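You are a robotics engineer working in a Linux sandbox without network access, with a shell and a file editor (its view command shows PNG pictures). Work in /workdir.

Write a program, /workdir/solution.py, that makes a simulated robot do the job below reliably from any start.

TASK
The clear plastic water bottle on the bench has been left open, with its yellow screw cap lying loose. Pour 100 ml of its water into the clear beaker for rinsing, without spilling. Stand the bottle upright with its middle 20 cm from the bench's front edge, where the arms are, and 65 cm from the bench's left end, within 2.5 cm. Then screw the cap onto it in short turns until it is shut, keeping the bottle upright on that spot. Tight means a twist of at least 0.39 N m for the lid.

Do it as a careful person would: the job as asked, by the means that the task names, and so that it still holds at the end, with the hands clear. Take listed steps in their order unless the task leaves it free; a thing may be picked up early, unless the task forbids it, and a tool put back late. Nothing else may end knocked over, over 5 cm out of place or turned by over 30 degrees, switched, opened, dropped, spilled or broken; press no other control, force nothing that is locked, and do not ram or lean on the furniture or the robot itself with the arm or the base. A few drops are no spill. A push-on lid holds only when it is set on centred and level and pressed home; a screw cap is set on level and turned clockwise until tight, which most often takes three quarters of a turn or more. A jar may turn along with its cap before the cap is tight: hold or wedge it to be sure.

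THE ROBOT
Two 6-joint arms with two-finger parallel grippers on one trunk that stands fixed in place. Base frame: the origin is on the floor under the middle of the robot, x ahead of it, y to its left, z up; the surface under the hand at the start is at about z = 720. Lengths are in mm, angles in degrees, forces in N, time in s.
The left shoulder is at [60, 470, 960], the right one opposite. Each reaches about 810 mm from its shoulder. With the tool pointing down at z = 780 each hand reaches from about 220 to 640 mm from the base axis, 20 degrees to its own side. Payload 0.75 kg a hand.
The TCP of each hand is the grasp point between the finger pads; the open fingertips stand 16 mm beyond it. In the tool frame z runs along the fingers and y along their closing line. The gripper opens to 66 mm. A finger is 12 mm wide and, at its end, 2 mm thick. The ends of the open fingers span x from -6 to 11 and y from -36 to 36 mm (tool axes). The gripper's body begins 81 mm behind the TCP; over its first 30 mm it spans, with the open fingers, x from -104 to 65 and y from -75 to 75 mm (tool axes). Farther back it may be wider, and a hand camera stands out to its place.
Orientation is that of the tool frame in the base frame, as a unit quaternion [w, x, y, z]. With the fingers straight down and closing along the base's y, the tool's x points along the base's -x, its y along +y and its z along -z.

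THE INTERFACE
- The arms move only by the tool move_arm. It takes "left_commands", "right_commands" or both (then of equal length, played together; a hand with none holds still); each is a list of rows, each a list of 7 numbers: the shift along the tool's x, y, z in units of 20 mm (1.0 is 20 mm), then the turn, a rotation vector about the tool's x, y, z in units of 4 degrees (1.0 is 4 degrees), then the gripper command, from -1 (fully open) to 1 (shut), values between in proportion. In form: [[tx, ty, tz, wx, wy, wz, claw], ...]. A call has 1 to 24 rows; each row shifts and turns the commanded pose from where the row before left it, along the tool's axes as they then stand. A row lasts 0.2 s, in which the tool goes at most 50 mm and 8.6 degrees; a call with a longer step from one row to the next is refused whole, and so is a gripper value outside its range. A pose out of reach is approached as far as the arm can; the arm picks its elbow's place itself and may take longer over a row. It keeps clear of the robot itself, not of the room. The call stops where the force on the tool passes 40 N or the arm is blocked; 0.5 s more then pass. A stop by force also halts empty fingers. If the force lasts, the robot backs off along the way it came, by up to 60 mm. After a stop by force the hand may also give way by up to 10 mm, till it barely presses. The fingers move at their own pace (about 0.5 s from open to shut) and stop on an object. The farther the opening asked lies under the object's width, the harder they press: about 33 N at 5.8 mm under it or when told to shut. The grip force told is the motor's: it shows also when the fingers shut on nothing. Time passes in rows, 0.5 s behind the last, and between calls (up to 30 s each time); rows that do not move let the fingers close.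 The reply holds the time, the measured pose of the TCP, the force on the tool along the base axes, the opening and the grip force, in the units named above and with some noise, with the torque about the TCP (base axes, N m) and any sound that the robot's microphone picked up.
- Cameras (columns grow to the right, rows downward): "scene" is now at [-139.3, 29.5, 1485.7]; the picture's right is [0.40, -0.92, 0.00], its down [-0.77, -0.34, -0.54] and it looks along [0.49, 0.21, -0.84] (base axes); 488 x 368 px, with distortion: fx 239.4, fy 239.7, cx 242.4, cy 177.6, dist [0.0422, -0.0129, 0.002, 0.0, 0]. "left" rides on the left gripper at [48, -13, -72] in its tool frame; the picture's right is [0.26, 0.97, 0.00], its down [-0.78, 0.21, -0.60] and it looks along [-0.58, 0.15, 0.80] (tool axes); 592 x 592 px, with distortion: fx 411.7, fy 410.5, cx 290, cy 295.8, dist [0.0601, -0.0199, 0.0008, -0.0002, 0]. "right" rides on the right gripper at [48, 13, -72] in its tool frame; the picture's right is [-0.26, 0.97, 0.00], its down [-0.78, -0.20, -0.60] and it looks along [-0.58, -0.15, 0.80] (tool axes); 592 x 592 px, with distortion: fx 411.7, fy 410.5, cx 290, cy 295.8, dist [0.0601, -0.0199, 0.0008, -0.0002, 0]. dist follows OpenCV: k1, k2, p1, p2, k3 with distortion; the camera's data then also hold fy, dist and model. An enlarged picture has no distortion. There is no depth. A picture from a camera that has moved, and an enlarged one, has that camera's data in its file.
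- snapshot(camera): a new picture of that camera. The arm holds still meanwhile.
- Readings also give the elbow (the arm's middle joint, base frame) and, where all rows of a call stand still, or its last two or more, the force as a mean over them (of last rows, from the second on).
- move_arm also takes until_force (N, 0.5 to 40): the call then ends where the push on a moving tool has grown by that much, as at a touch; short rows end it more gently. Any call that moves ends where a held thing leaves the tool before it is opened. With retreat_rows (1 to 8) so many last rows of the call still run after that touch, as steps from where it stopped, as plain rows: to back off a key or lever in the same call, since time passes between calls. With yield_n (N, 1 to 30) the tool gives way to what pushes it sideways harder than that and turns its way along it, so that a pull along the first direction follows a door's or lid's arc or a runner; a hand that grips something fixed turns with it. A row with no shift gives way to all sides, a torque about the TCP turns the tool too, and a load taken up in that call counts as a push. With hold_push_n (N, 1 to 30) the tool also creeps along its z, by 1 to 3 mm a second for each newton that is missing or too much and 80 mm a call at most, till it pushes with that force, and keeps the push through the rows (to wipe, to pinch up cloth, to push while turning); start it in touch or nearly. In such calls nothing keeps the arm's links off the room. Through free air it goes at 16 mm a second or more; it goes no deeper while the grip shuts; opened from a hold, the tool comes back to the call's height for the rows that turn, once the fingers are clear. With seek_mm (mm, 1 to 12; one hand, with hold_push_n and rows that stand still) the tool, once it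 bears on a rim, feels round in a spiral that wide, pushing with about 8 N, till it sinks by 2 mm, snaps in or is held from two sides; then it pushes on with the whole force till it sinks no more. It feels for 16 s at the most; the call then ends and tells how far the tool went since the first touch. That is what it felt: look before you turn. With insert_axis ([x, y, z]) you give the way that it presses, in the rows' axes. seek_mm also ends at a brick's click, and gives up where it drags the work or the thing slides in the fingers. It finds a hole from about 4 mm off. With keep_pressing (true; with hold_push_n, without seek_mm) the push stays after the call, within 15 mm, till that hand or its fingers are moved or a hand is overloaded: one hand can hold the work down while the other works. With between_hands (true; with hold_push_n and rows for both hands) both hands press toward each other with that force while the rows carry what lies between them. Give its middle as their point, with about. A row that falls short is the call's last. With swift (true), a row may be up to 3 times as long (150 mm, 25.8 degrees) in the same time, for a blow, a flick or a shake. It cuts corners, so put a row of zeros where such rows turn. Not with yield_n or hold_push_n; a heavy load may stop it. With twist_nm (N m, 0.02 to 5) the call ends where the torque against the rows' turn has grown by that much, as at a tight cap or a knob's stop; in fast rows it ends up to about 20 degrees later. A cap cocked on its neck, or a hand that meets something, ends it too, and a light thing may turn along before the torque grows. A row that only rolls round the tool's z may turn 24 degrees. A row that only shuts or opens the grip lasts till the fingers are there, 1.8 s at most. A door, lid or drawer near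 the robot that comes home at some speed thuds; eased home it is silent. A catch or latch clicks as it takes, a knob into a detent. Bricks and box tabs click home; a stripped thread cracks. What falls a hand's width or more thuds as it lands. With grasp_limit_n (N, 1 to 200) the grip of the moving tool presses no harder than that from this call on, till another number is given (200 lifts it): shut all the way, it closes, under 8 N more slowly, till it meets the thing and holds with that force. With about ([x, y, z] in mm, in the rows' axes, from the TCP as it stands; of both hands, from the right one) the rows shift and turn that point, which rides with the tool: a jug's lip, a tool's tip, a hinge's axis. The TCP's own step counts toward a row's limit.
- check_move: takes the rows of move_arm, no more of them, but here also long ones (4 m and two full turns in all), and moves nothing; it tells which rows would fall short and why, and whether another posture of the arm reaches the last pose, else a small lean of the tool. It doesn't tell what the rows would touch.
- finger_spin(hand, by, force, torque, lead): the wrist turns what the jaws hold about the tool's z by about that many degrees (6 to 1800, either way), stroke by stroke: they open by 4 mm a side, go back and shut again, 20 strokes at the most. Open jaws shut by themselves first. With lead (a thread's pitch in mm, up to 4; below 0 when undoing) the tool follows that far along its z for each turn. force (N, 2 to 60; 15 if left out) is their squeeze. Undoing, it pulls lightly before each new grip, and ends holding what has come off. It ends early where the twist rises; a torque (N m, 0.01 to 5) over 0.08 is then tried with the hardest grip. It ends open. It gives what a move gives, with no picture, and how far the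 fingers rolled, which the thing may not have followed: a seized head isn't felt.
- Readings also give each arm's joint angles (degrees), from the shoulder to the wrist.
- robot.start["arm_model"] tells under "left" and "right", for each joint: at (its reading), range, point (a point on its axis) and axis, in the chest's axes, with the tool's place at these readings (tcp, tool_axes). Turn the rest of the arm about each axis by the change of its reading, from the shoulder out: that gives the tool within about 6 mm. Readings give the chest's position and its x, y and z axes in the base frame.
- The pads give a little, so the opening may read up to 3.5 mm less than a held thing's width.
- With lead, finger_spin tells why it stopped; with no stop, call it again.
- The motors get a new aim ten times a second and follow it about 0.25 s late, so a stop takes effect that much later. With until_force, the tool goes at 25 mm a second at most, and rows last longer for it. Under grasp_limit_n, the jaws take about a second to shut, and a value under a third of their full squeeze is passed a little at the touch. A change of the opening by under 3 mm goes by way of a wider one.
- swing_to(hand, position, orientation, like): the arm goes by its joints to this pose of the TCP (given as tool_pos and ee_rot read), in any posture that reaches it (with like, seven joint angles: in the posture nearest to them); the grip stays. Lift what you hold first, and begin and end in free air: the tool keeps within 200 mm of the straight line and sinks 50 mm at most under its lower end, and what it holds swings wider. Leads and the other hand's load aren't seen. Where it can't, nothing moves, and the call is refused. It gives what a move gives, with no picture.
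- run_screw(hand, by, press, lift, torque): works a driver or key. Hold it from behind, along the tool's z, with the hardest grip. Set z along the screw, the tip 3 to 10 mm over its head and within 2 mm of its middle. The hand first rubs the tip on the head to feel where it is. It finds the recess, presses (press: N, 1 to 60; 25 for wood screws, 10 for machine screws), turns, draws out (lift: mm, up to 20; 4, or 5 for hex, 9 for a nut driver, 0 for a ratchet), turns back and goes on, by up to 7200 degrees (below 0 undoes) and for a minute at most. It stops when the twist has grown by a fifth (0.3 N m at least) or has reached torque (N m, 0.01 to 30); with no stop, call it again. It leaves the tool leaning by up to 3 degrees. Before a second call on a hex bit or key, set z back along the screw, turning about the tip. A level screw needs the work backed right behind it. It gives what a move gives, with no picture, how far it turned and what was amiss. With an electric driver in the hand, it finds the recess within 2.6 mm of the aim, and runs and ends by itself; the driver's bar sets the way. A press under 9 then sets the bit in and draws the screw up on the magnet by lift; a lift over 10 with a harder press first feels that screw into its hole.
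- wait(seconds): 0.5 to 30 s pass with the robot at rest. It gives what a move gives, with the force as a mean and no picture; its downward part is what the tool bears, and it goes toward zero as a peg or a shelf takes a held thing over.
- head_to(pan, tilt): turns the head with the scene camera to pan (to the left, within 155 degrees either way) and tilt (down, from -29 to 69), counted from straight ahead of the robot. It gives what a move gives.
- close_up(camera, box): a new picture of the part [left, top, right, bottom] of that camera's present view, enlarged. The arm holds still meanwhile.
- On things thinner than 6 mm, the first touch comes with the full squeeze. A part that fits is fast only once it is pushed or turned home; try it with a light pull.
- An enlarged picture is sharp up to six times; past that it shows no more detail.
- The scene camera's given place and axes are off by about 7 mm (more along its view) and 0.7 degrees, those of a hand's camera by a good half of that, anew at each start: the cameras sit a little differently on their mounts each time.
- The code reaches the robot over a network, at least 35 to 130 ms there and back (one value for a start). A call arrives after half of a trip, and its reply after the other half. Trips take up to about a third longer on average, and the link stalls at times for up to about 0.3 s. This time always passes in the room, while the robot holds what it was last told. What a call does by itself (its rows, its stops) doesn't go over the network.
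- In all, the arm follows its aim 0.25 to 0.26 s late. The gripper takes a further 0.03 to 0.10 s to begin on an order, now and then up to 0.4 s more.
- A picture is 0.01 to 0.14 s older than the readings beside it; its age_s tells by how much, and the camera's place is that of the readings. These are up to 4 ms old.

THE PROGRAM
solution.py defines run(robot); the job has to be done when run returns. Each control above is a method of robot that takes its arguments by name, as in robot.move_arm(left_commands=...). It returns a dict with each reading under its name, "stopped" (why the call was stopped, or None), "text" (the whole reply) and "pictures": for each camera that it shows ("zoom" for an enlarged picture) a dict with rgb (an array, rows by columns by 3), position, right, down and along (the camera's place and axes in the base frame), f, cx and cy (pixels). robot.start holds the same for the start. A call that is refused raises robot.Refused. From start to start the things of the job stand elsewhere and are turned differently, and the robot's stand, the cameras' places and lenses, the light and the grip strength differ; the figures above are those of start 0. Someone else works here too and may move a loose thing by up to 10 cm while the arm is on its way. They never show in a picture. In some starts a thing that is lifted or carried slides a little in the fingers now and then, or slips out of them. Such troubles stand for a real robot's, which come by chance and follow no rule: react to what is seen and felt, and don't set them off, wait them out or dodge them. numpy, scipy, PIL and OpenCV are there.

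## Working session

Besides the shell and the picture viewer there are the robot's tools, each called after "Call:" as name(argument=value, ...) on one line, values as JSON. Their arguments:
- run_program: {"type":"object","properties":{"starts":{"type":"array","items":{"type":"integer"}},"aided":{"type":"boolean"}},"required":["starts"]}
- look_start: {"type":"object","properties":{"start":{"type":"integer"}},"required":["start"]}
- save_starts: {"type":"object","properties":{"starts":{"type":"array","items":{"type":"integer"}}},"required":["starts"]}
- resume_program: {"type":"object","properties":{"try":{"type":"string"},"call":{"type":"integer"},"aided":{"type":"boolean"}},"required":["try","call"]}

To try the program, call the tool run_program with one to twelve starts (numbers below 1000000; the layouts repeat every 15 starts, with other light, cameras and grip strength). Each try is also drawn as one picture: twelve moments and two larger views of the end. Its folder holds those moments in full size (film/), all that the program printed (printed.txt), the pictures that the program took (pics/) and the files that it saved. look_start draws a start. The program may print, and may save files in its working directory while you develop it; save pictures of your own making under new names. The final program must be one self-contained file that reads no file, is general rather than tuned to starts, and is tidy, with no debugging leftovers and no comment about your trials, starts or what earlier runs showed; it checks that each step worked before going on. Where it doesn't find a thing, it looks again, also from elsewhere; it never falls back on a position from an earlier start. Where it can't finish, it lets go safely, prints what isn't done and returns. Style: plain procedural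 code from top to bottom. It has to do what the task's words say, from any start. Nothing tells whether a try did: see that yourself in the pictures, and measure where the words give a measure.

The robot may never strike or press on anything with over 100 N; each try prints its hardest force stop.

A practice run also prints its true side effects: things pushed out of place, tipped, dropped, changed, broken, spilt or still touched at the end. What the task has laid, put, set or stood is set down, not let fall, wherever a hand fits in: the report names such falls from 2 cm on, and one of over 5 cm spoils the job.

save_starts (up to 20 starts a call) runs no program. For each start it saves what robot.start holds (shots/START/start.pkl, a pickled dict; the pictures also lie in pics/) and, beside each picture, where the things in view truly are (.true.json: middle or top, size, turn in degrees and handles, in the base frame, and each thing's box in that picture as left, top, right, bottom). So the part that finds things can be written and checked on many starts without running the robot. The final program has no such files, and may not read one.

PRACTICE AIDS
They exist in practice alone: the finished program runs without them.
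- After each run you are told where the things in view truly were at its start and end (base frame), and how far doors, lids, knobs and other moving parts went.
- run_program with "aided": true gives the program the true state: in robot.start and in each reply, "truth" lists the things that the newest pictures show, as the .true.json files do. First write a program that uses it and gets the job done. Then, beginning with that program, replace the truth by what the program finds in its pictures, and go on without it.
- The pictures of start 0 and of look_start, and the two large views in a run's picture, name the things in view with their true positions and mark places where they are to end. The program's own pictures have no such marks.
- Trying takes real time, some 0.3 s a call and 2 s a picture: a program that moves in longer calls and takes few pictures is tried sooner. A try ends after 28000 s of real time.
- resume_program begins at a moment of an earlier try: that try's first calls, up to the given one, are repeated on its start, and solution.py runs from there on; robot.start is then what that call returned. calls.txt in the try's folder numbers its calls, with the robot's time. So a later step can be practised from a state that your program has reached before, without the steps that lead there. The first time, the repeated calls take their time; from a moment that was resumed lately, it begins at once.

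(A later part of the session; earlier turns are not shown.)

```bash
cd /workdir && cat parts/p3_find.py parts/p4_plan.py parts/p5_survey.py
```

```text
# ---------------------------------------------------------------- finding things

def balanced(view):
    """The picture with its colour cast and exposure taken out: what is plain grey and well lit is about 1."""
    if 'balanced' not in view:
        rgb = view['rgb'].astype(np.float32)
        grey = rgb.mean(axis=2)
        plain = (np.ptp(rgb, axis=2) < 0.25 * grey) & (grey > 45) & (grey < 240)
        white = np.percentile(rgb[plain], 70, axis=0) if plain.mean() > 0.03 else np.full(3, 160.0)
        view['balanced'] = rgb / white.astype(np.float32)
    return view['balanced']


def yellowness(view):
    red, green, blue = cv2.split(cv2.GaussianBlur(balanced(view), (0, 0), 0.6))
    return np.clip((np.minimum(red, 1.3 * green) - blue - 2 * np.maximum(green - red, 0)) / (red + 0.2), 0, 1)


def greenness(view):
    red, green, blue = cv2.split(cv2.GaussianBlur(balanced(view), (0, 0), 0.8))
    return np.clip((green - np.maximum(red, blue)) / (green + 0.05) / 0.2, 0, 1)


def dark_lines(view, width):
    """How much darker than their surroundings the features are that are less than width pixels wide."""
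    grey = cv2.GaussianBlur(balanced(view).mean(axis=2), (0, 0), 0.6)
    size = 2 * int(width / 2) + 3
    around = cv2.morphologyEx(grey, cv2.MORPH_CLOSE, cv2.getStructuringElement(cv2.MORPH_ELLIPSE, (size, size)))
    return 1 - grey / np.maximum(around, 0.25) - np.maximum(0.25 - around, 0) * 4


def sample(view, image, points, outside=0.0):
    """The image's values at a grid of points (rows by columns by 3)."""
    return cv2.remap(image, project(view, points).astype(np.float32), None, cv2.INTER_LINEAR, borderValue=(outside,) * 3)


def level_grid(centre, half, step, z):
    """Points of a level square; x grows along the rows and y along the columns."""
    ticks = np.arange(-round(half / step), round(half / step) + 1) * step
    return np.stack(np.broadcast_arrays(centre[0] + ticks[:, None], centre[1] + ticks[None, :], z), axis=-1)


def circle_kernel(radius, step):
    ticks = np.arange(-int(radius / step) - 3, int(radius / step) + 4)
    kernel = np.exp(-0.5 * (np.hypot(ticks[:, None], ticks[None, :]) - radius / step) ** 2)
    return kernel / kernel.sum()


def pattern_scores(view, thing, centre, half, step, lift=0.0):
    """How well the circles of a thing fit the picture, for each place of a level square."""
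    if 'beaker' in thing:
        image = np.clip(dark_lines(view, 6 * view['K'][0, 0] / distance(at(centre, BENCH_Z + 50), view['p'])) / 0.3, 0, 1)
    else:
        image = np.clip((yellowness(view) - 0.08) / 0.25, 0, 1)
    border = round(45 / step)
    scores = 0
    for height, circles in PATTERNS[thing]:
        top = sample(view, image, level_grid(centre, (round(half / step) + border) * step, step, BENCH_Z + height + lift))
        for radius, weight in circles:
            scores = scores + weight * cv2.filter2D(top, -1, circle_kernel(radius, step))[border:-border, border:-border]
    return scores


def locate(views, thing, centre, half, step, lift=0.0):
    """The place (x, y) where a thing fits the pictures best, and the score there."""
    scores = sum(np.maximum(pattern_scores(view, thing, centre, half, step, lift), 0) for view in views)
    best = np.unravel_index(np.argmax(scores), scores.shape)
    return level_grid(centre, half, step, 0)[best][:2], float(scores[best])


def edge_steps(view, origin, yaw, offsets, length):
    """How much of a line on the bench is a sharp step in brightness, for lines shifted from the origin toward yaw."""
    along = np.arange(-length / 2, length / 2, 2.0)
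    points = at(origin, BENCH_Z) + offsets[:, None, None] * heading(yaw) + along[None, :, None] * heading(yaw + 90)
    grey = np.log(sample(view, balanced(view).mean(axis=2), points, outside=np.nan) + 0.1)
    grey = cv2.blur(grey, (5, 1))
    near = np.abs(np.roll(grey, 3, axis=0) - np.roll(grey, -3, axis=0))
    far = np.abs(np.roll(grey, 8, axis=0) - np.roll(grey, -8, axis=0))
    steps = np.nan_to_num(np.clip((2 * near - far) / 0.2, 0, 1)).mean(axis=1)
    steps[:8] = steps[-8:] = 0
    return steps


def bench_edge(views, origin, yaw, reach, length):
    """The first long edge that all views agree on, from the origin toward yaw: its outward normal and distance."""
    offsets, yaws = np.arange(0.0, reach), yaw + np.arange(-6, 6.1, 0.25)
    steps = np.array([np.min([cv2.dilate(edge_steps(view, origin, a, offsets, length), np.ones((3, 1)))[:, 0]
                              for view in views], axis=0) for a in yaws])
    found = np.flatnonzero(steps.max(axis=0) > 0.45)
    if len(found) == 0:
        return None
    window = cv2.GaussianBlur(steps, (0, 0), 1.5)[:, found[0]:found[0] + 10]
    turn, offset = np.unravel_index(np.argmax(window), window.shape)
    normal = heading(yaws[turn])[:2]
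    return normal, normal @ origin + offsets[found[0] + offset]


def water_level(view, beaker):
    """The height of calm water in the beaker, from the edge of its bluish surface, and how clear that edge is."""
    red, _, blue = cv2.split(cv2.GaussianBlur(view['rgb'].astype(np.float32), (0, 0), 1.0))
    tint = np.log((blue + 5) / (red + 5))
    heights = np.arange(BEAKER_FLOOR, 70, 0.1)
    centres, outward = at(beaker, BENCH_Z) + heights[:, None, None] * Z, np.array([heading(a) for a in range(0, 360, 2)])
    inside, outside = (sample(view, tint, centres + radius * outward) for radius in (BEAKER_BORE - 0.6, BEAKER_BORE + 1.0))
    edge = cv2.GaussianBlur(np.clip((inside - outside) / 0.06, -1, 1).mean(axis=1)[:, None], (0, 0), 3)[:, 0]
    return heights[np.argmax(edge)], edge.max()


def arc(view, image, centres, ups, radius, first, last):
    """The image's values along an arc round each centre; the angles count from the side that faces the camera."""
    sides = unit(np.cross(ups, view['p'] - centres))[:, None]
    fronts, angles = np.cross(sides, ups[:, None]), np.radians(np.linspace(first, last, 25))[:, None]
    return sample(view, image, centres[:, None] + radius * (np.cos(angles) * fronts + np.sin(angles) * sides), outside=np.nan)


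def bottle_scores(view, blur, rings, ups):
    """How well the green edges of the label and the yellow ring fit the picture, for bottles with these rings and axes."""
    green, yellow = (cv2.GaussianBlur(image, (0, 0), blur) for image in (greenness(view), np.clip((yellowness(view) - 0.05) / 0.15, 0, 1)))

    def label(height):
        return arc(view, green, rings + (height - RING_HEIGHT) * ups, ups, BOTTLE_RADIUS, -55, 55)

    line = label(LABEL_LINE) - (label(LABEL_LINE - 2.5) + label(LABEL_LINE + 2.5)) / 2
    edge = label(LABEL_BOTTOM + 0.7) - label(LABEL_BOTTOM - 0.7)
    ring = arc(view, yellow, rings, ups, RING_RADIUS, -173, 173) - arc(view, yellow, rings, ups, RING_RADIUS + 5, -173, 173)
    return (np.nan_to_num(line) + 0.5 * np.nan_to_num(edge) + np.nan_to_num(ring)).mean(axis=1)


def cap_scores(view, blur, centres, ups):
    """How well the near lower edge and the far upper edge fit the picture, for caps with these middles and axes."""
    yellow, scores = cv2.GaussianBlur(yellowness(view), (0, 0), blur), 0
    for height, angle in ((-CAP_HEIGHT / 2, 0), (CAP_HEIGHT / 2, 180)):
        inside, outside = (arc(view, yellow, centres + height * ups, ups, CAP_EDGE_RADIUS + off, angle - 55, angle + 55) for off in (-0.6, 0.6))
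        scores = scores + np.tanh(np.nan_to_num(inside - outside) / 0.3).mean(axis=1)
    return scores


def fit_pose(view, scores_of, pose, freedoms):
    """Fit a thing's pose (mark, up) to the picture; each freedom is the largest shift and turn about the origin that is tried."""
    ticks = np.stack(np.meshgrid(*[np.linspace(-1, 1, 17)] * len(freedoms)), axis=-1).reshape(-1, len(freedoms))
    for share, blur in ((1, 5), (0.25, 2), (0.08, 1)):
        changes = share * ticks @ freedoms
        turns = Rotation.from_rotvec(changes[:, 3:], degrees=True)
        marks, ups = turns.apply(pose[0]) + changes[:, :3], turns.apply(pose[1])
        scores = scores_of(view, blur, marks, ups)
        pose = marks[np.argmax(scores)], ups[np.argmax(scores)]
    return pose, scores.max()


# ---------------------------------------------------------------- choosing poses

HAND_POINTS = np.array([(x, y, z) for x in np.linspace(-104, 65, 7) for y in np.linspace(-75, 75, 7) for z in (-81, -111)]
                       + [(x, y, -50) for x in (30, 65) for y in (-30, 0, 30)]
                       + [(x, y, z) for x in (-45, 0, 45) for y in (-45, 0, 45) for z in (-160, -200, -235)]
                       + [(2, s * (38 - z / 4), z) for s in (-1, 1) for z in (16, -10, -35, -60)], float)
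# The right hand takes the bottle from the side, and the left hand the cap from above.
POSTURE = {'right': np.array([45.0, 30, 100, 0, -50, 0]), 'left': np.array([50.0, 30, 70, 0, 60, 0])}
GRIP_HEIGHT, STAND_OFF = 105.0, 75.0
HIGH_Z, CARRY_Z, POUR_Z, POUR_PITCH = 1030.0, 1000.0, 864.0, 15.0
ASIDE, ASIDE_YAW = (430.0, -260.0), 40.0
CAP_PITCH = 70.0
CAP_IN_HAND, CAP_UP = np.array([2.0, 0.0, 12.0]), pointing(0, CAP_PITCH).T @ Z


def clearance(p, R):
    """The least gap between a hand at (p, R) and the robot's platform or the beaker."""
    points = p + HAND_POINTS @ R.T
    platform = points[:, [0, 2]] - [PLATFORM_FRONT, PLATFORM_TOP]
    beaker = np.c_[np.linalg.norm(points[:, :2] - state['beaker'], axis=1) - BEAKER_RADIUS - 5, points[:, 2] - BENCH_Z - BEAKER_HEIGHT]
    return np.linalg.norm(np.maximum(np.r_[platform, beaker], 0), axis=1).min()


def fitness(hand, poses):
    """At least 0 where these poses, one after the other, are in reach and clear; 1 where there is ample room."""
    worst, q = 1.0, POSTURE[hand]
    for p, R in poses:
        q = motor_angles(hand, p, R, q)
        worst = min(worst, joint_margin(q) / 15, (abs(q[4]) - 6) / 20, (clearance(p, R) - 8) / 30)
    return worst


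def best_yaw(hand, poses_at, liked, reach):
    """The fitness and the yaw, within reach of the liked one, at which the poses suit the arm best."""
    options = [(fitness(hand, poses_at(liked + turn)), turn) for turn in range(-reach, reach + 1, 5)]
    fit, turn = max(options, key=lambda option: option[0] - abs(option[1]) / 300)
    return fit, liked + turn


def side_grip_poses(place, yaw, pitch):
    """Poses on the way to a bottle at this place: high before it, before it, round it, and lifting it."""
    R, grip = pointing(yaw, pitch), at(place, BENCH_Z + GRIP_HEIGHT)
    before = grip - STAND_OFF * heading(yaw)
    return [(at(before, HIGH_Z), R), (before, R), (grip, R), (at(grip, CARRY_Z), R)]


def best_side_grip(place, pitch):
    return best_yaw('right', lambda yaw: side_grip_poses(place, yaw, pitch), 55, 65)


def held_pose(hand, point, R):
    """The pose, as near to R as may be, in which the thing in the hand is upright and its mark is at the point."""
    mark, up = state['held'][hand]
    R = rot(np.degrees(np.cross(R @ up, Z))) @ R
    return point - R @ mark, R


def bottle_pose(place, lift, yaw):
    """The right hand's pose with the bottle upright, lift above this place."""
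    return held_pose('right', at(place, BENCH_Z + RING_HEIGHT + lift), pointing(yaw, state['pitch']))


def cap_pose(centre, yaw):
    """The left hand's pose with the cap level and its middle at centre."""
    return held_pose('left', centre, pointing(yaw, CAP_PITCH))


def pour_pose(yaw, roll):
    """The right hand's pose with the bottle rolled to its left; once it lies level, its lip is over the beaker."""
    ring, up = state['held']['right']
    lip = pointing(yaw, POUR_PITCH, -96) @ (ring + (BOTTLE_HEIGHT - RING_HEIGHT + 8) * up)
    return at(state['beaker'] - lip[:2], np.interp(roll, [0, 65], [CARRY_Z, POUR_Z])), pointing(yaw, POUR_PITCH, -roll)


def best_pour():
    return best_yaw('right', lambda yaw: [pour_pose(yaw, roll) for roll in (0, 35, 65, 98)], 25, 60)


def outward(place):
    """The yaw from the left shoulder to this place."""
    return bearing(place - shoulder('left')[:2])


def watch_pose(point, azimuth, away, elevation):
    """The left hand's pose with its camera so far away from the point, toward azimuth, and looking at it."""
    R = pointing(azimuth + 180, elevation + (10 if holds('left') else 30))
    return point + away * pointing(azimuth, -elevation)[:, 2] - R @ LEFT_CAMERA, R


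# ---------------------------------------------------------------- looking round

PARKED = np.array([-6.0, -24, 112, 0, 82, 0])
SURVEY = np.array([[26, -4, 100, 0, 77, -14], [31, 22, 62, -7, 89, -51], [45, 14, 88, -35, 75, -31], [66, 39, 46, -33, 105, -1],
                   [63, 38, 45, -11, 89, 39], [46, 31, 61, 9, 67, 49], [46, 33, 49, -8, 97, 13], [28, 29, 66, 36, 72, 15],
                   [34, 2, 104, 20, 52, 27]], float)
LOOK_BACK = np.array([39.0, 14, 81, 0, 85, -114])
WORK_AREA = np.array([450.0, 0.0, 760.0])


def travel(hand, q):
    """Go to the posture q with all joints turning evenly."""
    start = commanded(hand)
    parts = int(np.abs(q - start).max() / 15) + 1
    check(drive(hand, np.linspace(start, q, parts + 1)[1:], step=45, turn=8), f'the {hand} arm was stopped on its way')


def bench_lift(overview, views):
    """How much higher than BENCH_Z the bench lies, going by the heights at which the views agree on bottle and beaker."""
    lifts, scores = np.arange(-6.0, 7.0), 0
    for thing in ('bottle', 'beaker'):
        place = locate([overview], thing, WORK_AREA, 330, 1.5)[0]
        showing = [view for view in views if np.abs(project(view, at(place, 800)) - view['K'][:2, 2]).max() < 250]
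        scores = scores + np.array([locate([overview, *showing], thing, place, 9, 0.7, lift)[1] for lift in lifts])
    return np.average(lifts, weights=np.maximum(scores - 0.96 * scores.max(), 0))


def survey():
    """Calibrate arms and cameras on pictures from all round, and find the bottle's spot from the bench's edges."""
    call('head_to', pan=0, tilt=48)
    for hand in SIDE:
        travel(hand, PARKED)
    wide = state['wide'] = snapshot('scene')
    overview, left_end = look_at('scene', WORK_AREA, 380, wide), look_at('scene', [400, 660, 720], 250, wide)
    far = [look_at('scene', [620, y, 760], 230, wide) for y in (200, -220)]
    round_about, back = [], []
    for hand in SIDE:
        for q in SURVEY:
            travel(hand, q)
            round_about.append(snapshot(hand))
        travel(hand, LOOK_BACK)
        back.append(snapshot(hand))
        travel(hand, PARKED)
    fit_calibration([wide, overview, left_end, *far, *round_about, *back])
    front, end = bench_edge(back, (330, 0), 180, 230, 300), bench_edge([left_end], (400, 480), 90, 350, 240)
    check(front and end, 'the edges of the bench were not found')
    state['spot'] = np.linalg.solve([front[0], end[0]], [front[1] - FROM_FRONT, end[1] - FROM_LEFT_END])
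    lift = bench_lift(overview, round_about)
    note('survey', state['spot'], lift)
    for hand in SIDE:
        state['errors'][hand][-1] -= lift
    keep('survey')


def find(thing):
    """Where a thing is now: seen from the head, else from several places of the left hand."""
    place = locate([look_at('scene', WORK_AREA, 380, state['wide'])], thing, WORK_AREA, 330, 1.5)[0]
    place, score = locate([look_at('scene', at(place, BENCH_Z + PATTERNS[thing][0][0]), 150, state['wide'])], thing, place, 9, 1.0)
    note('find', thing, place, score)
    if score < SURE[thing]:
        for q in (PARKED, *SURVEY[[0, 1, 6, 7, 8]]):
            travel('left', q)
            place, score = locate([snapshot('left')], thing, WORK_AREA, 330, 1.5)
            note('find again', thing, place, score)
            if score >= SURE[thing]:
                break
        travel('left', PARKED)
    check(score >= SURE[thing], f'the {thing} was not found')
    return place


def confirm(view, thing, place, leeway):
    """The exact place of a thing that should be within leeway of this one."""
    found, score = locate([view], thing, place, leeway + 6, 0.3)
    note('confirm', thing, found - place, score)
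    check(score > 0.7 * SURE[thing] and distance(found, place) < leeway, f'the {thing} is no longer where it was')
    return found
```

```bash
cd /workdir && cat -n parts/p6_job.py | sed -n 1,290p
```

```text
     1	# ---------------------------------------------------------------- the bottle
     2	
     3	def bottle_name():
     4	    return 'shut bottle' if state['cap on'] else 'bottle'
     5	
     6	
     7	def beaker_name():
     8	    return 'filled beaker' if state['ml'] else 'beaker'
     9	
    10	
    11	def watch(point, azimuth, away, elevation):
    12	    """Bring the left camera to look at a point from about this azimuth."""
    13	    fit, azimuth = best_yaw('left', lambda a: [watch_pose(point, a, away, elevation)], azimuth, 50)
    14	    note('watch', fit, azimuth)
    15	    p, R = watch_pose(point, azimuth, away, elevation)
    16	    travel('left', motor_angles('left', at(p, max(p[2], 980)), R, POSTURE['left']))
    17	    move('left', p, R)
    18	
    19	
    20	def standing_ring(place):
    21	    """The neck ring of the bottle that stands near this place, as the right camera sees it."""
    22	    (ring, _), score = fit_pose(snapshot('right'), bottle_scores, (at(place, BENCH_Z + RING_HEIGHT), Z), np.diag([25, 25, 3, 0, 0, 0])[:3])
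    23	    note('standing', ring - at(place, BENCH_Z + RING_HEIGHT), score)
    24	    check(score > 0.8, 'the bottle is no longer where it was')
    25	    return ring
    26	
    27	
    28	def grip_bottle(place, yaw):
    29	    """Bring the open right hand round the standing bottle, shut it and note how the bottle sits in it."""
    30	    glide('right', *side_grip_poses(place, yaw, state['pitch'])[2], within=1.2, weights=(1, 1, 0.3))
    31	    set_grip('right', SHUT)
    32	    check(holds('right'), 'the bottle was missed')
    33	    ease('right', -0.7)
    34	    ring, (p, R) = standing_ring(place), tool('right')
    35	    state['stand'], state['gripped'], state['held']['right'] = ring[:2], R.T @ (ring - p), (R.T @ (ring - p), R.T @ Z)
    36	    note('bottle in hand', *state['held']['right'], opening('right'), state['reading']['right_gripper_force'])
    37	
    38	
    39	def follow_bottle():
    40	    """Note how the bottle sits in the right hand now."""
    41	    check(holds('right'), 'the bottle slipped out of the hand')
    42	    before = state['held']['right']
    43	    bottle, score = fit_pose(in_hand(snapshot('right')), bottle_scores, before, np.diag([24, 0, 12, 0, 10, 0])[[0, 2, 4]])
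    44	    note('follow', bottle[0] - before[0], np.degrees(np.cross(before[1], bottle[1])[1]), score)
    45	    check(score > 0.6, 'the bottle does not show in the hand')
    46	    state['held']['right'] = bottle
    47	
    48	
    49	def slid_far():
    50	    return distance(state['held']['right'][0], state['gripped']) > 22
    51	
    52	
    53	def take_bottle():
    54	    place = state['stand'] = find(bottle_name())
    55	    state['pitch'] = max((0, 10, 20), key=lambda pitch: min(best_side_grip(spot, pitch)[0] for spot in (place, state['spot'])) - abs(pitch - 10) / 30)
    56	    fit, yaw = best_side_grip(place, state['pitch'])
    57	    note('side grip', fit, yaw, state['pitch'])
    58	    check(fit > 0, 'the bottle is out of reach')
    59	    (high, R), (before, _) = side_grip_poses(place, yaw, state['pitch'])[:2]
    60	    swing('right', motor_angles('right', at(ASIDE, HIGH_Z), pointing(ASIDE_YAW, state['pitch']), POSTURE['right']))
    61	    watch(at(place, BENCH_Z + RING_HEIGHT), yaw + 70, 420, 32)
    62	    move('right', high, R)
    63	    for z in (965, 915, 870):
    64	        move('right', at(before, z), R)
    65	        place = confirm(snapshot('left'), bottle_name(), place, 12)
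    66	    travel('left', PARKED)
    67	    for back, within in ((STAND_OFF, 3), (30, 0.8)):
    68	        p = at(place, BENCH_Z + GRIP_HEIGHT) - back * heading(yaw)
    69	        move('right', p, R, step=15)
    70	        settle('right', p, R, within, weights=(1, 1, 0.3))
    71	        place, expected = standing_ring(place)[:2], place
    72	        check(distance(place, expected) < 12, 'the bottle is no longer where it was')
    73	    grip_bottle(place, yaw)
    74	    tell('gripped')
    75	
    76	
    77	def lift_bottle():
    78	    """Bring the held bottle upright and to the height at which it clears the beaker."""
    79	    p, R = tool('right')
    80	    yaw = bearing(R[:, 2])
    81	    if bottle_tilt() > 65:
    82	        move('right', at(p, POUR_Z + 10), pointing(yaw, POUR_PITCH, -60), step=10, turn=3)
    83	    move('right', at(p, CARRY_Z), pointing(yaw, state['pitch']), step=10, turn=4)
    84	    follow_bottle()
    85	
    86	
    87	def hold_bottle():
    88	    """See to it that the right hand has the bottle in the air, with a good grip."""
    89	    if not holds('right'):
    90	        take_bottle()
    91	    lift_bottle()
    92	    if slid_far():
    93	        stand_bottle(state['stand'])
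    94	        lift_bottle()
    95	
    96	
    97	def carry_aside():
    98	    move('right', at(ASIDE, CARRY_Z), pointing(ASIDE_YAW, state['pitch']), step=20, turn=4)
    99	    follow_bottle()
   100	
   101	
   102	def set_down(place, yaw):
   103	    """From a little above the bench, lower the bottle till it stands, and open the hand."""
   104	    settle('right', *bottle_pose(place, 15, yaw), within=2)
   105	    follow_bottle()
   106	    for lift in (12, 9, 6, 3, 0, -2, -4):
   107	        settle('right', *bottle_pose(place, lift, yaw), 1, 2)
   108	    tell('down')
   109	    set_grip('right', OPEN)
   110	
   111	
   112	def stand_bottle(place):
   113	    """Set the bottle down, let it find its own stand and hold it again."""
   114	    fit, yaw = best_side_grip(place, state['pitch'])
   115	    note('stand', fit, yaw)
   116	    check(fit > 0 and distance(place, state['beaker']) > BOTTLE_RADIUS + BEAKER_RADIUS + 3, 'the beaker is in the way of the bottle')
   117	    p, R = bottle_pose(place, 0, yaw)
   118	    move('right', at(p, CARRY_Z), R, step=20, turn=4)
   119	    for _ in range(3):
   120	        follow_bottle()
   121	        move('right', *bottle_pose(place, 28, yaw), step=15)
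   122	        set_down(place, yaw)
   123	        grip_bottle(standing_ring(place)[:2], yaw)
   124	        tell('stood')
   125	        if distance(state['stand'], place) < 7:
   126	            return
   127	    raise Trouble('the bottle does not come to stand on its place')
   128	
   129	
   130	# ---------------------------------------------------------------- making room
   131	
   132	def room_on_spot():
   133	    return distance(state['beaker'], state['spot']) > BOTTLE_RADIUS + BEAKER_RADIUS + 12 and best_side_grip(state['spot'], state['pitch'])[0] > 0.1
   134	
   135	
   136	def carry_beaker(to):
   137	    """Pinch the beaker's wall with the left hand and set it down on another place."""
   138	    yaw = outward(state['beaker'])
   139	
   140	    def pose(place, lift):
   141	        return at(place, BENCH_Z + BEAKER_HEIGHT - 10 + lift) + (BEAKER_BORE + 1) * heading(yaw + 90), pointing(yaw, CAP_PITCH)
   142	
   143	    state['grip']['left'] = NARROW
   144	    travel('left', motor_angles('left', *pose(state['beaker'], 150), POSTURE['left']))
   145	    move('left', *pose(state['beaker'], 60), step=20)
   146	    place = confirm(snapshot('left'), beaker_name(), state['beaker'], 12)
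   147	    glide('left', *pose(place, 0), step=10, within=2)
   148	    set_grip('left', SHUT)
   149	    tell('pinched')
   150	    glide('left', *pose(place, 20), within=3)
   151	    glide('left', *pose(to, 20), step=10, within=3)
   152	    tell('carried')
   153	    glide('left', *pose(to, 0), step=4, within=2)
   154	    set_grip('left', NARROW)
   155	    tell('released')
   156	    move('left', *pose(to, 60), step=10)
   157	    withdraw_left()
   158	    state['beaker'] = find(beaker_name())
   159	    check(distance(state['beaker'], to) < 12, 'the beaker did not come along')
   160	
   161	
   162	def shift_beaker(suits):
   163	    """Move the beaker no farther than it takes for suits() to hold, and keep it clear of the cap."""
   164	    place, cap = state['beaker'], find('cap')
   165	    for shift in (by * heading(yaw)[:2] for by in range(10, 140, 10) for yaw in range(0, 360, 30)):
   166	        state['beaker'] = place + shift
   167	        fits = distance(place + shift, cap) > 80 and suits()
   168	        state['beaker'] = place
   169	        if fits:
   170	            return carry_beaker(place + shift + 4 * unit(shift))
   171	    raise Trouble('there is no better place for the beaker')
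   172	
   173	
   174	# ---------------------------------------------------------------- pouring
   175	
   176	# A dip yields this much for each degree more, and this share of what the dip before it gave.
   177	ML_PER_DEGREE, CARRY_OVER, TIP_BACK = 10.0, 0.43, 7.0
   178	
   179	
   180	def bottle_tilt():
   181	    return np.degrees(np.arccos(np.clip((tool('right')[1] @ state['held']['right'][1])[2], -1, 1)))
   182	
   183	
   184	def gauge(wide, centre):
   185	    """Note the ml in the beaker once the water is calm, and make sure that the beaker is still in its place."""
   186	    for _ in range(4):
   187	        view = look_at('left', at(centre, BENCH_Z + 55), 80, wide)
   188	        confirm(view, 'beaker rim', centre, 8)
   189	        height, clearness = water_level(view, centre)
   190	        note('level', height, clearness)
   191	        if clearness > 0.35 or (clearness < 0.15 and not state['ml']):
   192	            break
   193	        call('wait', seconds=3)
   194	    if clearness > 0.25:
   195	        state['ml'] = np.pi * BEAKER_BORE ** 2 * max(height - BEAKER_FLOOR - MENISCUS, 0) / 1000
   196	    check(clearness > 0.25 or not state['ml'], 'the water in the beaker does not show clearly')
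   197	
   198	
   199	def aim_bottle(yaw, roll):
   200	    """Bring the lip to its place over the beaker; gives where the ring sits in the hand."""
   201	    lead = resting_lead('right')
   202	    settle('right', *pour_pose(yaw, roll), within=2.5)
   203	    ease('right', lead)
   204	    return state['held']['right'][0]
   205	
   206	
   207	def pour():
   208	    """Tip the bottle over the beaker a little farther each time, and read the level in between."""
   209	    state['beaker'] = find(beaker_name())
   210	    hold_bottle()
   211	    keep('taken')
   212	    if best_pour()[0] < 0:
   213	        state['beaker from'] = state['beaker']
   214	        carry_aside()
   215	        shift_beaker(lambda: best_pour()[0] > 0.2 and room_on_spot())
   216	    fit, yaw = best_pour()
   217	    note('pour yaw', fit, yaw)
   218	    check(fit > 0, 'the beaker is out of reach')
   219	    move('right', *pour_pose(yaw, 0), step=20, turn=4)
   220	    watch(at(state['beaker'], BENCH_Z + 30), yaw + 100, 240, 40)
   221	    wide = snapshot('left')
   222	    state['beaker'] = confirm(wide, beaker_name(), state['beaker'], 15)
   223	    view = look_at('left', at(state['beaker'], BENCH_Z + 55), 80, wide)
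   224	    rim, foot = (locate([view], part, state['beaker'], 4, 0.15)[0] for part in ('beaker rim', 'beaker foot'))
   225	    centre = rim if state['ml'] else 0.8 * foot + 0.2 * rim
   226	    note('rim, foot', rim, foot, state['beaker'])
   227	    follow_bottle()
   228	    roll, gave = 68.0, 0.0
   229	    move('right', *pour_pose(yaw, roll), step=10, turn=3)
   230	    aimed = aim_bottle(yaw, roll)
   231	    keep('tilted', yaw=yaw, wide=wide, rim=rim, foot=foot)
   232	    gauge(wide, centre)
   233	    while state['ml'] < WANTED_ML - 2:
   234	        follow_bottle()
   235	        check(not slid_far(), 'the bottle has slid far in the hand')
   236	        if distance(state['held']['right'][0], aimed) > 5:
   237	            roll, gave = roll - 3, 0.0
   238	            aimed = aim_bottle(yaw, roll)
   239	        before, missing = state['ml'], WANTED_ML - state['ml']
   240	        ahead = np.clip((min(missing, 4 + 0.55 * missing) - CARRY_OVER * gave) / ML_PER_DEGREE, -0.6, 2.7)
   241	        turn_joint('right', 6, -ahead - TIP_BACK, turn=1.5, rest=8)
   242	        tilt, roll = bottle_tilt(), roll + ahead
   243	        turn_joint('right', 6, TIP_BACK, turn=2, rest=18)
   244	        gauge(wide, centre)
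   245	        gave = state['ml'] - before
   246	        note('dip', ahead, roll, tilt, state['ml'], tool('right')[0] - pour_pose(yaw, roll)[0])
   247	        check(tilt < 106, 'no more water comes')
   248	    tell('poured')
   249	    look_at('left', at(state['beaker'], BENCH_Z + 35), 50, wide)
   250	    lift_bottle()
   251	    withdraw_left()
   252	    keep('poured')
   253	
   254	
   255	# ---------------------------------------------------------------- the cap
   256	
   257	LYING_Z, RIM_Z, SEATED_Z = BENCH_Z + CAP_HEIGHT / 2, BENCH_Z + BOTTLE_HEIGHT + CAP_HEIGHT / 2, BENCH_Z + BOTTLE_HEIGHT
   258	STROKE, LEAST_TURN = 36.0, 120.0
   259	
   260	
   261	def follow_cap(view, freedoms=None):
   262	    """Note how the cap sits in the left hand; unless told otherwise, it may have slid along its axis and tipped."""
   263	    check(holds('left'), 'the cap slipped out of the hand')
   264	    centre, up = state['held']['left']
   265	    if freedoms is None:
   266	        freedoms = np.array([[*5 * up, 0, 0, 0], [*np.cross(centre, np.radians(15) * Y), *15 * Y]])
   267	    state['held']['left'], score = fit_pose(in_hand(view), cap_scores, (centre, up), freedoms)
   268	    note('cap in hand', *state['held']['left'], score, opening('left'), state['reading']['left_gripper_force'])
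   269	    check(score > 0.8, 'the cap does not show in the hand')
   270	
   271	
   272	def reach_for_cap(thing, place, z, yaw, within):
   273	    """Bring the open left hand down round the cap, whose middle is at the height z; gives its exact place."""
   274	    state['grip']['left'] = AJAR
   275	    travel('left', motor_angles('left', *cap_pose(at(place, max(z + 64, 900)), yaw), POSTURE['left']))
   276	    for above in (64, 24):
   277	        move('left', *cap_pose(at(place, z + above), yaw), step=20)
   278	        settle('left', *cap_pose(at(place, z + above), yaw), within=2)
   279	        place = confirm(snapshot('left'), thing, place, 12)
   280	    note('glide', glide('left', *cap_pose(at(place, z), yaw), 4, within))
   281	    return place
   282	
   283	
   284	def take_cap():
   285	    place = find('cap')
   286	    state['held']['left'] = CAP_IN_HAND, CAP_UP
   287	    fit, yaw = best_yaw('left', lambda yaw: [cap_pose(at(place, z), yaw) for z in (LYING_Z, 850)], outward(place), 120)
   288	    note('cap grip', fit, yaw)
   289	    check(fit > 0, 'the cap is out of reach')
   290	    place = reach_for_cap('lying cap', place, LYING_Z + 0.7, yaw, 1.0)
```

```bash
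cd /workdir && cat -n parts/p6_job.py | sed -n 290,560p
```

```text
   290	    place = reach_for_cap('lying cap', place, LYING_Z + 0.7, yaw, 1.0)
   291	    set_grip('left', SHUT)
   292	    p, R = tool('left')
   293	    state['held']['left'], state['cap from'] = (R.T @ (at(place, LYING_Z) - p), R.T @ Z), (place, yaw)
   294	    follow_cap(snapshot('left'), np.c_[4 * R[:2], np.zeros((2, 3))])
   295	    tell('cap gripped')
   296	    move('left', *cap_pose(at(place, 850), yaw), step=10)
   297	    follow_cap(snapshot('left'))
   298	    move('left', *cap_pose(at(state['spot'] + [-40, 180], 975), outward(state['spot']) + STROKE / 2), step=20)
   299	
   300	
   301	def put_cap_back():
   302	    if holds('left') and not state['cap on']:
   303	        place, yaw = state['cap from']
   304	        travel('left', motor_angles('left', *cap_pose(at(place, 985), yaw), POSTURE['left']))
   305	        move('left', *cap_pose(at(place, LYING_Z + 30), yaw), step=10)
   306	        glide('left', *cap_pose(at(place, LYING_Z + 4), yaw), step=4, within=2)
   307	        set_grip('left', AJAR)
   308	        withdraw_left()
   309	
   310	
   311	def cap_centre():
   312	    p, R = tool('left')
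   313	    return p + R @ state['held']['left'][0]
   314	
   315	
   316	def seat_cap():
   317	    """Lower the cap level onto the neck; where it lands on the rim, feel for the neck."""
   318	    yaw, neck = outward(state['stand']) + STROKE / 2, state['stand']
   319	    move('left', *cap_pose(at(neck, 972), yaw), step=20)
   320	    settle('left', *cap_pose(at(neck, 970), yaw), within=2)
   321	    view = snapshot('left')
   322	    follow_cap(view)
   323	    neck = confirm(view, 'bottle', neck, 8)
   324	    for z in (*np.arange(965, RIM_Z + 8, -5), *np.arange(RIM_Z + 7.5, SEATED_Z - 3, -2)):
   325	        settle('left', *cap_pose(at(neck, z), yaw), 0.4, 1)
   326	    note('lowered', cap_centre() - at(neck, 0))
   327	    if cap_centre()[2] > (RIM_Z + SEATED_Z) / 2:
   328	        call('move_arm', left_commands=[[0] * 6 + [SHUT]] * 3, hold_push_n=8, seek_mm=4, insert_axis=(-tool('left')[1][2]).tolist())
   329	        note('seek', state['reading']['stopped'], cap_centre() - at(neck, 0))
   330	        state['command']['left'] = read_pose('left')
   331	    tell('seated')
   332	    check(holds('left') and cap_centre()[2] < (RIM_Z + SEATED_Z) / 2, 'the cap did not go onto the neck')
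   333	    state['cap on'], state['stand'] = True, neck
   334	
   335	
   336	def stand_and_cap():
   337	    """The cap is picked up first, since the standing bottle would be in the hand's way."""
   338	    hold_bottle()
   339	    carry_aside()
   340	    state['beaker'] = find(beaker_name())
   341	    put_cap_back()
   342	    if 'beaker from' in state:
   343	        carry_beaker(state.pop('beaker from'))
   344	    if not room_on_spot():
   345	        shift_beaker(room_on_spot)
   346	    take_cap()
   347	    keep('cap')
   348	    stand_bottle(state['spot'])
   349	    keep('stood')
   350	    seat_cap()
   351	    keep('seated')
   352	
   353	
   354	def round_cap(centre, yaw):
   355	    """Joint readings with the left fingers level on both sides of the cap; the sticky shoulder and elbow stay as they are."""
   356	    q, free = inverse('left', *read_pose('left'), joints('left')), [0, 3, 4, 5]
   357	
   358	    def misses(angles):
   359	        q[free] = angles
   360	        p, R = tool_at('left', q)
   361	        return np.r_[(R.T @ (centre - p) - state['held']['left'][0])[:2], 100 * R[:, 1] @ Z, 100 * R[:, 1] @ heading(yaw)]
   362	
   363	    q[free] = least_squares(misses, q[free]).x
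   364	    return q
   365	
   366	
   367	def left_yaw():
   368	    return bearing(tool('left')[1][:, 1]) - 90
   369	
   370	
   371	def swivel(centre, start, end, **options):
   372	    """Lead the left hand round the cap's axis from one yaw to another; the joints keep their lag."""
   373	    path = np.array([round_cap(centre, yaw) for yaw in np.linspace(start, end, int(abs(end - start) / 5) + 2)])
   374	    return drive('left', path[1:] + commanded('left') - path[0], turn=7, **options)
   375	
   376	
   377	def twist():
   378	    """The torque with which the left hand turns the cap shut."""
   379	    return -tool('left')[1][:, 2] @ state['reading']['left_wrist_torque']
   380	
   381	
   382	def wind_up(centre):
   383	    """Turn on in small steps against the cap's resistance; gives the greatest twist."""
   384	    yaw, most = left_yaw(), 0.0
   385	    for step in range(8):
   386	        swivel(centre, yaw - 1.5 * step, yaw - 1.5 * (step + 1), rest=2)
   387	        most = max(most, twist())
   388	        note('wind', twist(), state['reading']['right_wrist_torque'][2], opening('left'))
   389	        if most > TIGHT_NM + 2.5 * WRIST_FRICTION_NM or not holds('left'):
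   390	            break
   391	    return most
   392	
   393	
   394	def come_to_seated_cap(yaw):
   395	    """Take the open left hand up, look at the cap and come down round it with the shoulder at ease."""
   396	    state['held']['left'] = CAP_IN_HAND + state['held']['left'][0] * Y, CAP_UP
   397	    set_grip('left', AJAR)
   398	    p, R = tool('left')
   399	    move('left', at(p, max(p[2], SEATED_Z + 80)), R, step=10)
   400	    travel('left', motor_angles('left', *cap_pose(at(state['stand'], SEATED_Z + 70), yaw), POSTURE['left']))
   401	    swing('left', joints('left'))
   402	    lead = resting_lead('left')
   403	    reach_for_cap('seated cap', state['stand'], SEATED_Z - 2, yaw, 2.5)
   404	    ease('left', lead + 0.2)
   405	
   406	
   407	def grip_seated_cap(yaw):
   408	    """Centre the left hand on the cap, on a bottle that stands straight, and shut it; gives the cap's middle."""
   409	    if not -6 < cap_centre()[2] - SEATED_Z < 2.5:
   410	        come_to_seated_cap(yaw)
   411	    place = confirm(snapshot('left'), 'seated cap', state['stand'], 15)
   412	    if distance(place, state['stand']) > 5:
   413	        set_grip('right', OPEN)
   414	        grip_bottle(standing_ring(state['stand'])[:2], bearing(tool('right')[1][:, 2]))
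   415	        place = state['stand'] = confirm(snapshot('left'), 'seated cap', state['stand'], 8)
   416	    centre = at(place, SEATED_Z - 1)
   417	    settle('left', *tool_at('left', round_cap(centre, yaw)), 1.2, 4, (1, 1, 0.3))
   418	    note('cap in tool', tool('left')[1].T @ (centre - tool('left')[0]))
   419	    set_grip('left', SHUT)
   420	    check(holds('left') and holds('right'), 'the cap or the bottle is not held')
   421	    return centre
   422	
   423	
   424	def loosen(start, end):
   425	    """Turn a cocked cap back till it is free, so that it can drop level on the neck."""
   426	    for _ in range(int(state['turned'] / STROKE) + 2):
   427	        centre = grip_seated_cap(end)
   428	        swivel(centre, end, start)
   429	        set_grip('left', AJAR)
   430	        note('loosen'); tell('')
   431	        swivel(centre, left_yaw(), end)
   432	    state['turned'] = 0.0
   433	
   434	
   435	def tighten():
   436	    """Screw the cap on in short strokes, while the right hand holds the bottle, till it resists twice running."""
   437	    if not holds('right'):
   438	        take_bottle()
   439	    start, end = outward(state['stand']) + STROKE / 2, outward(state['stand']) - STROKE / 2
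   440	    come_to_seated_cap(start)
   441	    resisted = 0
   442	    for stroke in range(30):
   443	        centre = grip_seated_cap(start)
   444	        free = swivel(centre, start, end, twist_nm=0.45)
   445	        note('stroke', stroke, free, left_yaw() - end, twist(), tool('left')[1].T @ (centre - tool('left')[0]), tool('right')[0]); tell('')
   446	        resisted = resisted + 1 if (not free or twist() > 0.3) and wind_up(centre) > TIGHT_NM + WRIST_FRICTION_NM else 0
   447	        state['turned'] += start - left_yaw()
   448	        set_grip('left', AJAR)
   449	        if resisted and state['turned'] < LEAST_TURN:
   450	            loosen(start, end)
   451	            raise Trouble('the cap was cocked')
   452	        if resisted == 2:
   453	            tell('tight')
   454	            keep('tight')
   455	            return
   456	        swivel(centre, left_yaw(), start)
   457	    raise Trouble('the cap did not get tight')
   458	
   459	
   460	# ---------------------------------------------------------------- the whole job
   461	
   462	def withdraw_left():
   463	    """Lift the left hand clear and park it; it keeps the cap only if that is off the bottle."""
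   464	    if state['cap on'] or not holds('left'):
   465	        set_grip('left', min(state['grip']['left'], AJAR))
   466	    p, R = tool('left')
   467	    move('left', at(p, max(p[2], 985)), R, step=10)
   468	    if not holds('left'):
   469	        state['grip']['left'] = OPEN
   470	    travel('left', PARKED)
   471	
   472	
   473	def withdraw_right():
   474	    """Open the right hand, back it away from the bottle and lift it clear."""
   475	    set_grip('right', OPEN)
   476	    p, R = tool('right')
   477	    if R[2, 2] < -0.5:
   478	        return travel('right', PARKED)
   479	    if p[2] < HIGH_Z - 40:
   480	        back = p - STAND_OFF * heading(bearing(R[:, 2])) * np.clip(1 - distance(p[:2], state['stand']) / STAND_OFF, 0, 1)
   481	        glide('right', (p + back) / 2, R, within=1.5, weights=(1, 1, 0.3))
   482	        move('right', back, R, step=10)
   483	        move('right', at(back, HIGH_Z), R)
   484	    move('right', at(ASIDE, HIGH_Z), pointing(ASIDE_YAW, state['pitch']))
   485	
   486	
   487	def make_room():
   488	    """After a step has failed, take the hands out of the way."""
   489	    withdraw_left()
   490	    if not holds('right'):
   491	        withdraw_right()
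   492	    elif not state['cap on']:
   493	        lift_bottle()
   494	        carry_aside()
   495	
   496	
   497	def leave_bottle():
   498	    """Let go of the shut bottle and see that it stands on its spot."""
   499	    withdraw_left()
   500	    for _ in range(3):
   501	        withdraw_right()
   502	        off = distance(find('shut bottle'), state['spot'])
   503	        note('end', off)
   504	        if off < 0.6 * SPOT_RADIUS:
   505	            return
   506	        hold_bottle()
   507	        stand_bottle(state['spot'])
   508	    raise Trouble('the bottle does not stay on its spot')
   509	
   510	
   511	def put_bottle_back():
   512	    if holds('right') and not state['cap on']:
   513	        stand_bottle(state['stand'])
   514	
   515	
   516	def attempt(step, tries=4):
   517	    """Do a step; where it fails, make room and do it again."""
   518	    for _ in range(tries):
   519	        try:
   520	            step()
   521	            return True
   522	        except Trouble as trouble:
   523	            print(f'{step.__name__}: {trouble}')
   524	            note('TROUBLE', trouble); tell('trouble')
   525	            if step is not make_room:
   526	                attempt(make_room, 2)
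   527	    return False
   528	
   529	
   530	def begin(robot):
   531	    state.update({'robot': robot, 'reading': robot.start, 'grip': {hand: OPEN for hand in SIDE}, 'held': {},
   532	                  'ml': 0.0, 'cap on': False, 'turned': 0.0,
   533	                  'errors': {hand: np.zeros(12) for hand in SIDE}, 'mounts': {camera: np.zeros(6) for camera in (*SIDE, 'scene')}})
   534	    state['command'] = {hand: read_pose(hand) for hand in SIDE}
   535	
   536	
   537	def run(robot):
   538	    begin(robot)
   539	    job = [(survey, 'look round the bench'), (pour, 'pour the water'), (stand_and_cap, 'stand the bottle on its spot and set the cap on'),
   540	           (tighten, 'screw the cap tight'), (leave_bottle, 'leave the bottle on its spot')]
   541	    while job and attempt(job[0][0]):
   542	        job.pop(0)
   543	    if job:
   544	        for step in (put_cap_back, withdraw_left, put_bottle_back, withdraw_right):
   545	            attempt(step, 2)
   546	        print('Not done:', '; '.join(words for _, words in job))
   547	    else:
   548	        print(f"Poured {state['ml']:.0f} ml; the bottle stands shut on its spot.")
   549	    look_at('scene', at(state['spot'], 920), 30, state['wide'])
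   550	    tell('end')
   551	
   552	
```

```bash
cd /workdir && cat t42.py; python3 t42.py 023_start38 510 535 2>&1 | cut -c1-260 | head -50; sed -n '360,380p' runs/023_start38/calls.txt | cut -c1-200
```

```text
from devlib import *
run,t0,t1=sys.argv[1],float(sys.argv[2]),float(sys.argv[3])
L=logs(run)
for i,(l,n) in enumerate(zip(L,L[1:])):
    r=l['reading']
    if t0<r['t']<t1:
        out=[]
        for hand in ('left','right'):
            q=np.delete(np.array(r[hand+'_joint angles']),2); qc=inverse(hand,*n['cmd'][hand],q)
            out+= [' '.join('%.1f'%v for v in q),'|',' '.join('%.1f'%v for v in qc-q),'||']
        print('%.1f'%r['t'],'S' if r['stopped'] else ' ',*out,r['left_gripper_width'])
510.4   51.8 48.2 36.3 -7.1 83.0 21.8 | 0.1 -1.7 0.1 -0.1 -0.2 0.2 || 50.4 48.1 100.1 1.3 -48.2 -1.5 | 0.0 -0.7 -0.4 0.6 -0.0 -0.3 || 30.5
511.3   51.8 48.2 36.4 -7.1 83.1 21.8 | 0.2 -2.3 0.6 -0.2 -0.6 0.2 || 50.4 48.1 100.1 1.3 -48.2 -1.5 | 0.0 -0.7 -0.4 0.6 -0.0 -0.3 || 30.5
512.2   51.8 47.6 37.2 -7.3 82.6 21.7 | 0.3 -2.3 0.6 -0.2 -0.7 0.2 || 50.4 48.1 100.1 1.3 -48.2 -1.5 | 0.0 -0.7 -0.4 0.6 -0.0 -0.3 || 30.5
513.5   51.8 47.5 37.6 -7.2 82.2 21.7 | 0.3 -2.3 0.9 -0.2 -0.9 0.3 || 50.4 48.0 100.1 1.3 -48.2 -1.5 | 0.0 -0.6 -0.4 0.6 -0.0 -0.3 || 30.5
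514.4   51.8 47.5 37.7 -7.2 82.0 21.7 | 0.4 -2.5 1.6 -0.3 -1.5 0.5 || 50.4 48.0 100.1 1.3 -48.2 -1.5 | 0.0 -0.6 -0.4 0.6 -0.0 -0.3 || 30.5
515.3   51.8 46.9 40.2 -7.5 79.8 22.0 | 0.4 -2.1 0.2 -0.1 -0.2 0.4 || 50.4 48.0 100.1 1.5 -48.1 -1.4 | 0.0 -0.6 -0.4 0.4 -0.1 -0.4 || 30.5
516.1   51.8 47.0 39.3 -7.3 81.0 22.0 | 0.5 -1.9 0.4 -0.2 -0.7 0.2 || 50.4 48.0 100.1 1.4 -48.1 -1.6 | 0.0 -0.6 -0.4 0.5 -0.1 -0.2 || 30.5
517.0   51.9 46.9 39.7 -7.3 80.2 22.0 | 0.4 -1.8 0.6 -0.2 -0.8 0.2 || 50.4 48.0 100.1 1.4 -48.1 -1.6 | 0.0 -0.6 -0.4 0.5 -0.1 -0.2 || 30.5
518.8   51.8 46.9 40.0 -7.2 80.0 22.0 | 0.5 -1.8 0.3 -0.3 -0.6 0.2 || 50.4 48.0 100.1 1.4 -48.1 -1.6 | 0.0 -0.6 -0.4 0.5 -0.1 -0.2 || 49.6
520.5   51.8 54.2 17.0 -7.0 97.5 20.6 | 0.0 0.9 -5.3 -0.1 2.5 -0.5 || 50.4 48.0 100.1 1.4 -48.1 -1.6 | 0.0 -0.6 -0.4 0.5 -0.1 -0.2 || 49.6
521.5   52.1 49.0 29.4 -8.6 87.8 21.1 | 0.3 -3.7 1.3 -0.2 -0.8 0.4 || 50.4 48.0 100.1 1.4 -48.1 -1.5 | 0.0 -0.6 -0.4 0.5 -0.1 -0.3 || 49.6
522.5   52.1 48.6 31.1 -8.6 87.3 21.1 | -0.0 0.4 -1.7 0.0 0.5 -0.0 || 50.4 48.0 100.1 1.4 -48.0 -1.5 | 0.0 -0.6 -0.4 0.5 -0.2 -0.3 || 49.6
524.3   52.1 48.0 29.7 -8.7 88.1 21.1 | -0.0 -3.0 -0.3 0.1 -0.3 -0.0 || 50.4 48.0 100.1 1.4 -48.0 -1.5 | 0.0 -0.6 -0.4 0.5 -0.2 -0.3 || 49.6
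526.2   52.1 49.5 30.0 -8.6 87.9 21.1 | -0.0 -0.5 -0.6 0.0 -0.1 -0.0 || 50.4 48.0 100.1 1.4 -48.0 -1.5 | 0.0 -0.6 -0.4 0.5 -0.2 -0.3 || 49.6
527.4 S 52.3 48.3 32.5 -8.6 86.1 21.5 | -0.0 0.0 -0.1 0.0 0.0 0.0 || 50.4 48.0 100.1 1.4 -48.0 -1.5 | 0.0 -0.6 -0.4 0.5 -0.2 -0.3 || 49.6
528.8   52.3 48.3 32.5 -8.6 86.0 21.5 | -0.0 0.0 -0.1 0.0 0.1 0.0 || 50.4 48.0 100.1 1.4 -48.0 -1.5 | 0.0 -0.6 -0.4 0.5 -0.2 -0.3 || 49.6
529.8   52.3 49.0 28.6 -8.6 88.9 21.2 | -0.0 0.7 -0.9 0.1 0.6 -0.1 || 50.4 48.0 100.1 1.4 -48.0 -1.5 | 0.0 -0.6 -0.4 0.5 -0.2 -0.3 || 49.6
533.6   -7.0 -23.4 112.3 1.4 81.6 -1.2 | 1.0 -0.6 -0.3 -1.4 0.4 1.2 || 50.4 48.0 100.1 1.4 -48.0 -1.5 | 0.0 -0.6 -0.4 0.5 -0.2 -0.3 || 66.4
360 513.5 s move_arm
361 514.4 s move_arm
362 515.3 s move_arm
363 516.1 s move_arm
364 517.0 s move_arm
365 517.1 s snapshot
366 518.8 s move_arm
367 520.5 s move_arm
368 521.5 s move_arm
369 522.5 s swing_to
370 524.3 s move_arm
371 526.2 s move_arm
372 527.4 s move_arm
373 527.5 s snapshot
374 528.8 s move_arm
375 529.8 s move_arm
376 533.6 s move_arm
377 535.1 s move_arm
378 536.0 s move_arm
379 539.9 s move_arm
380 540.8 s swing_to
```

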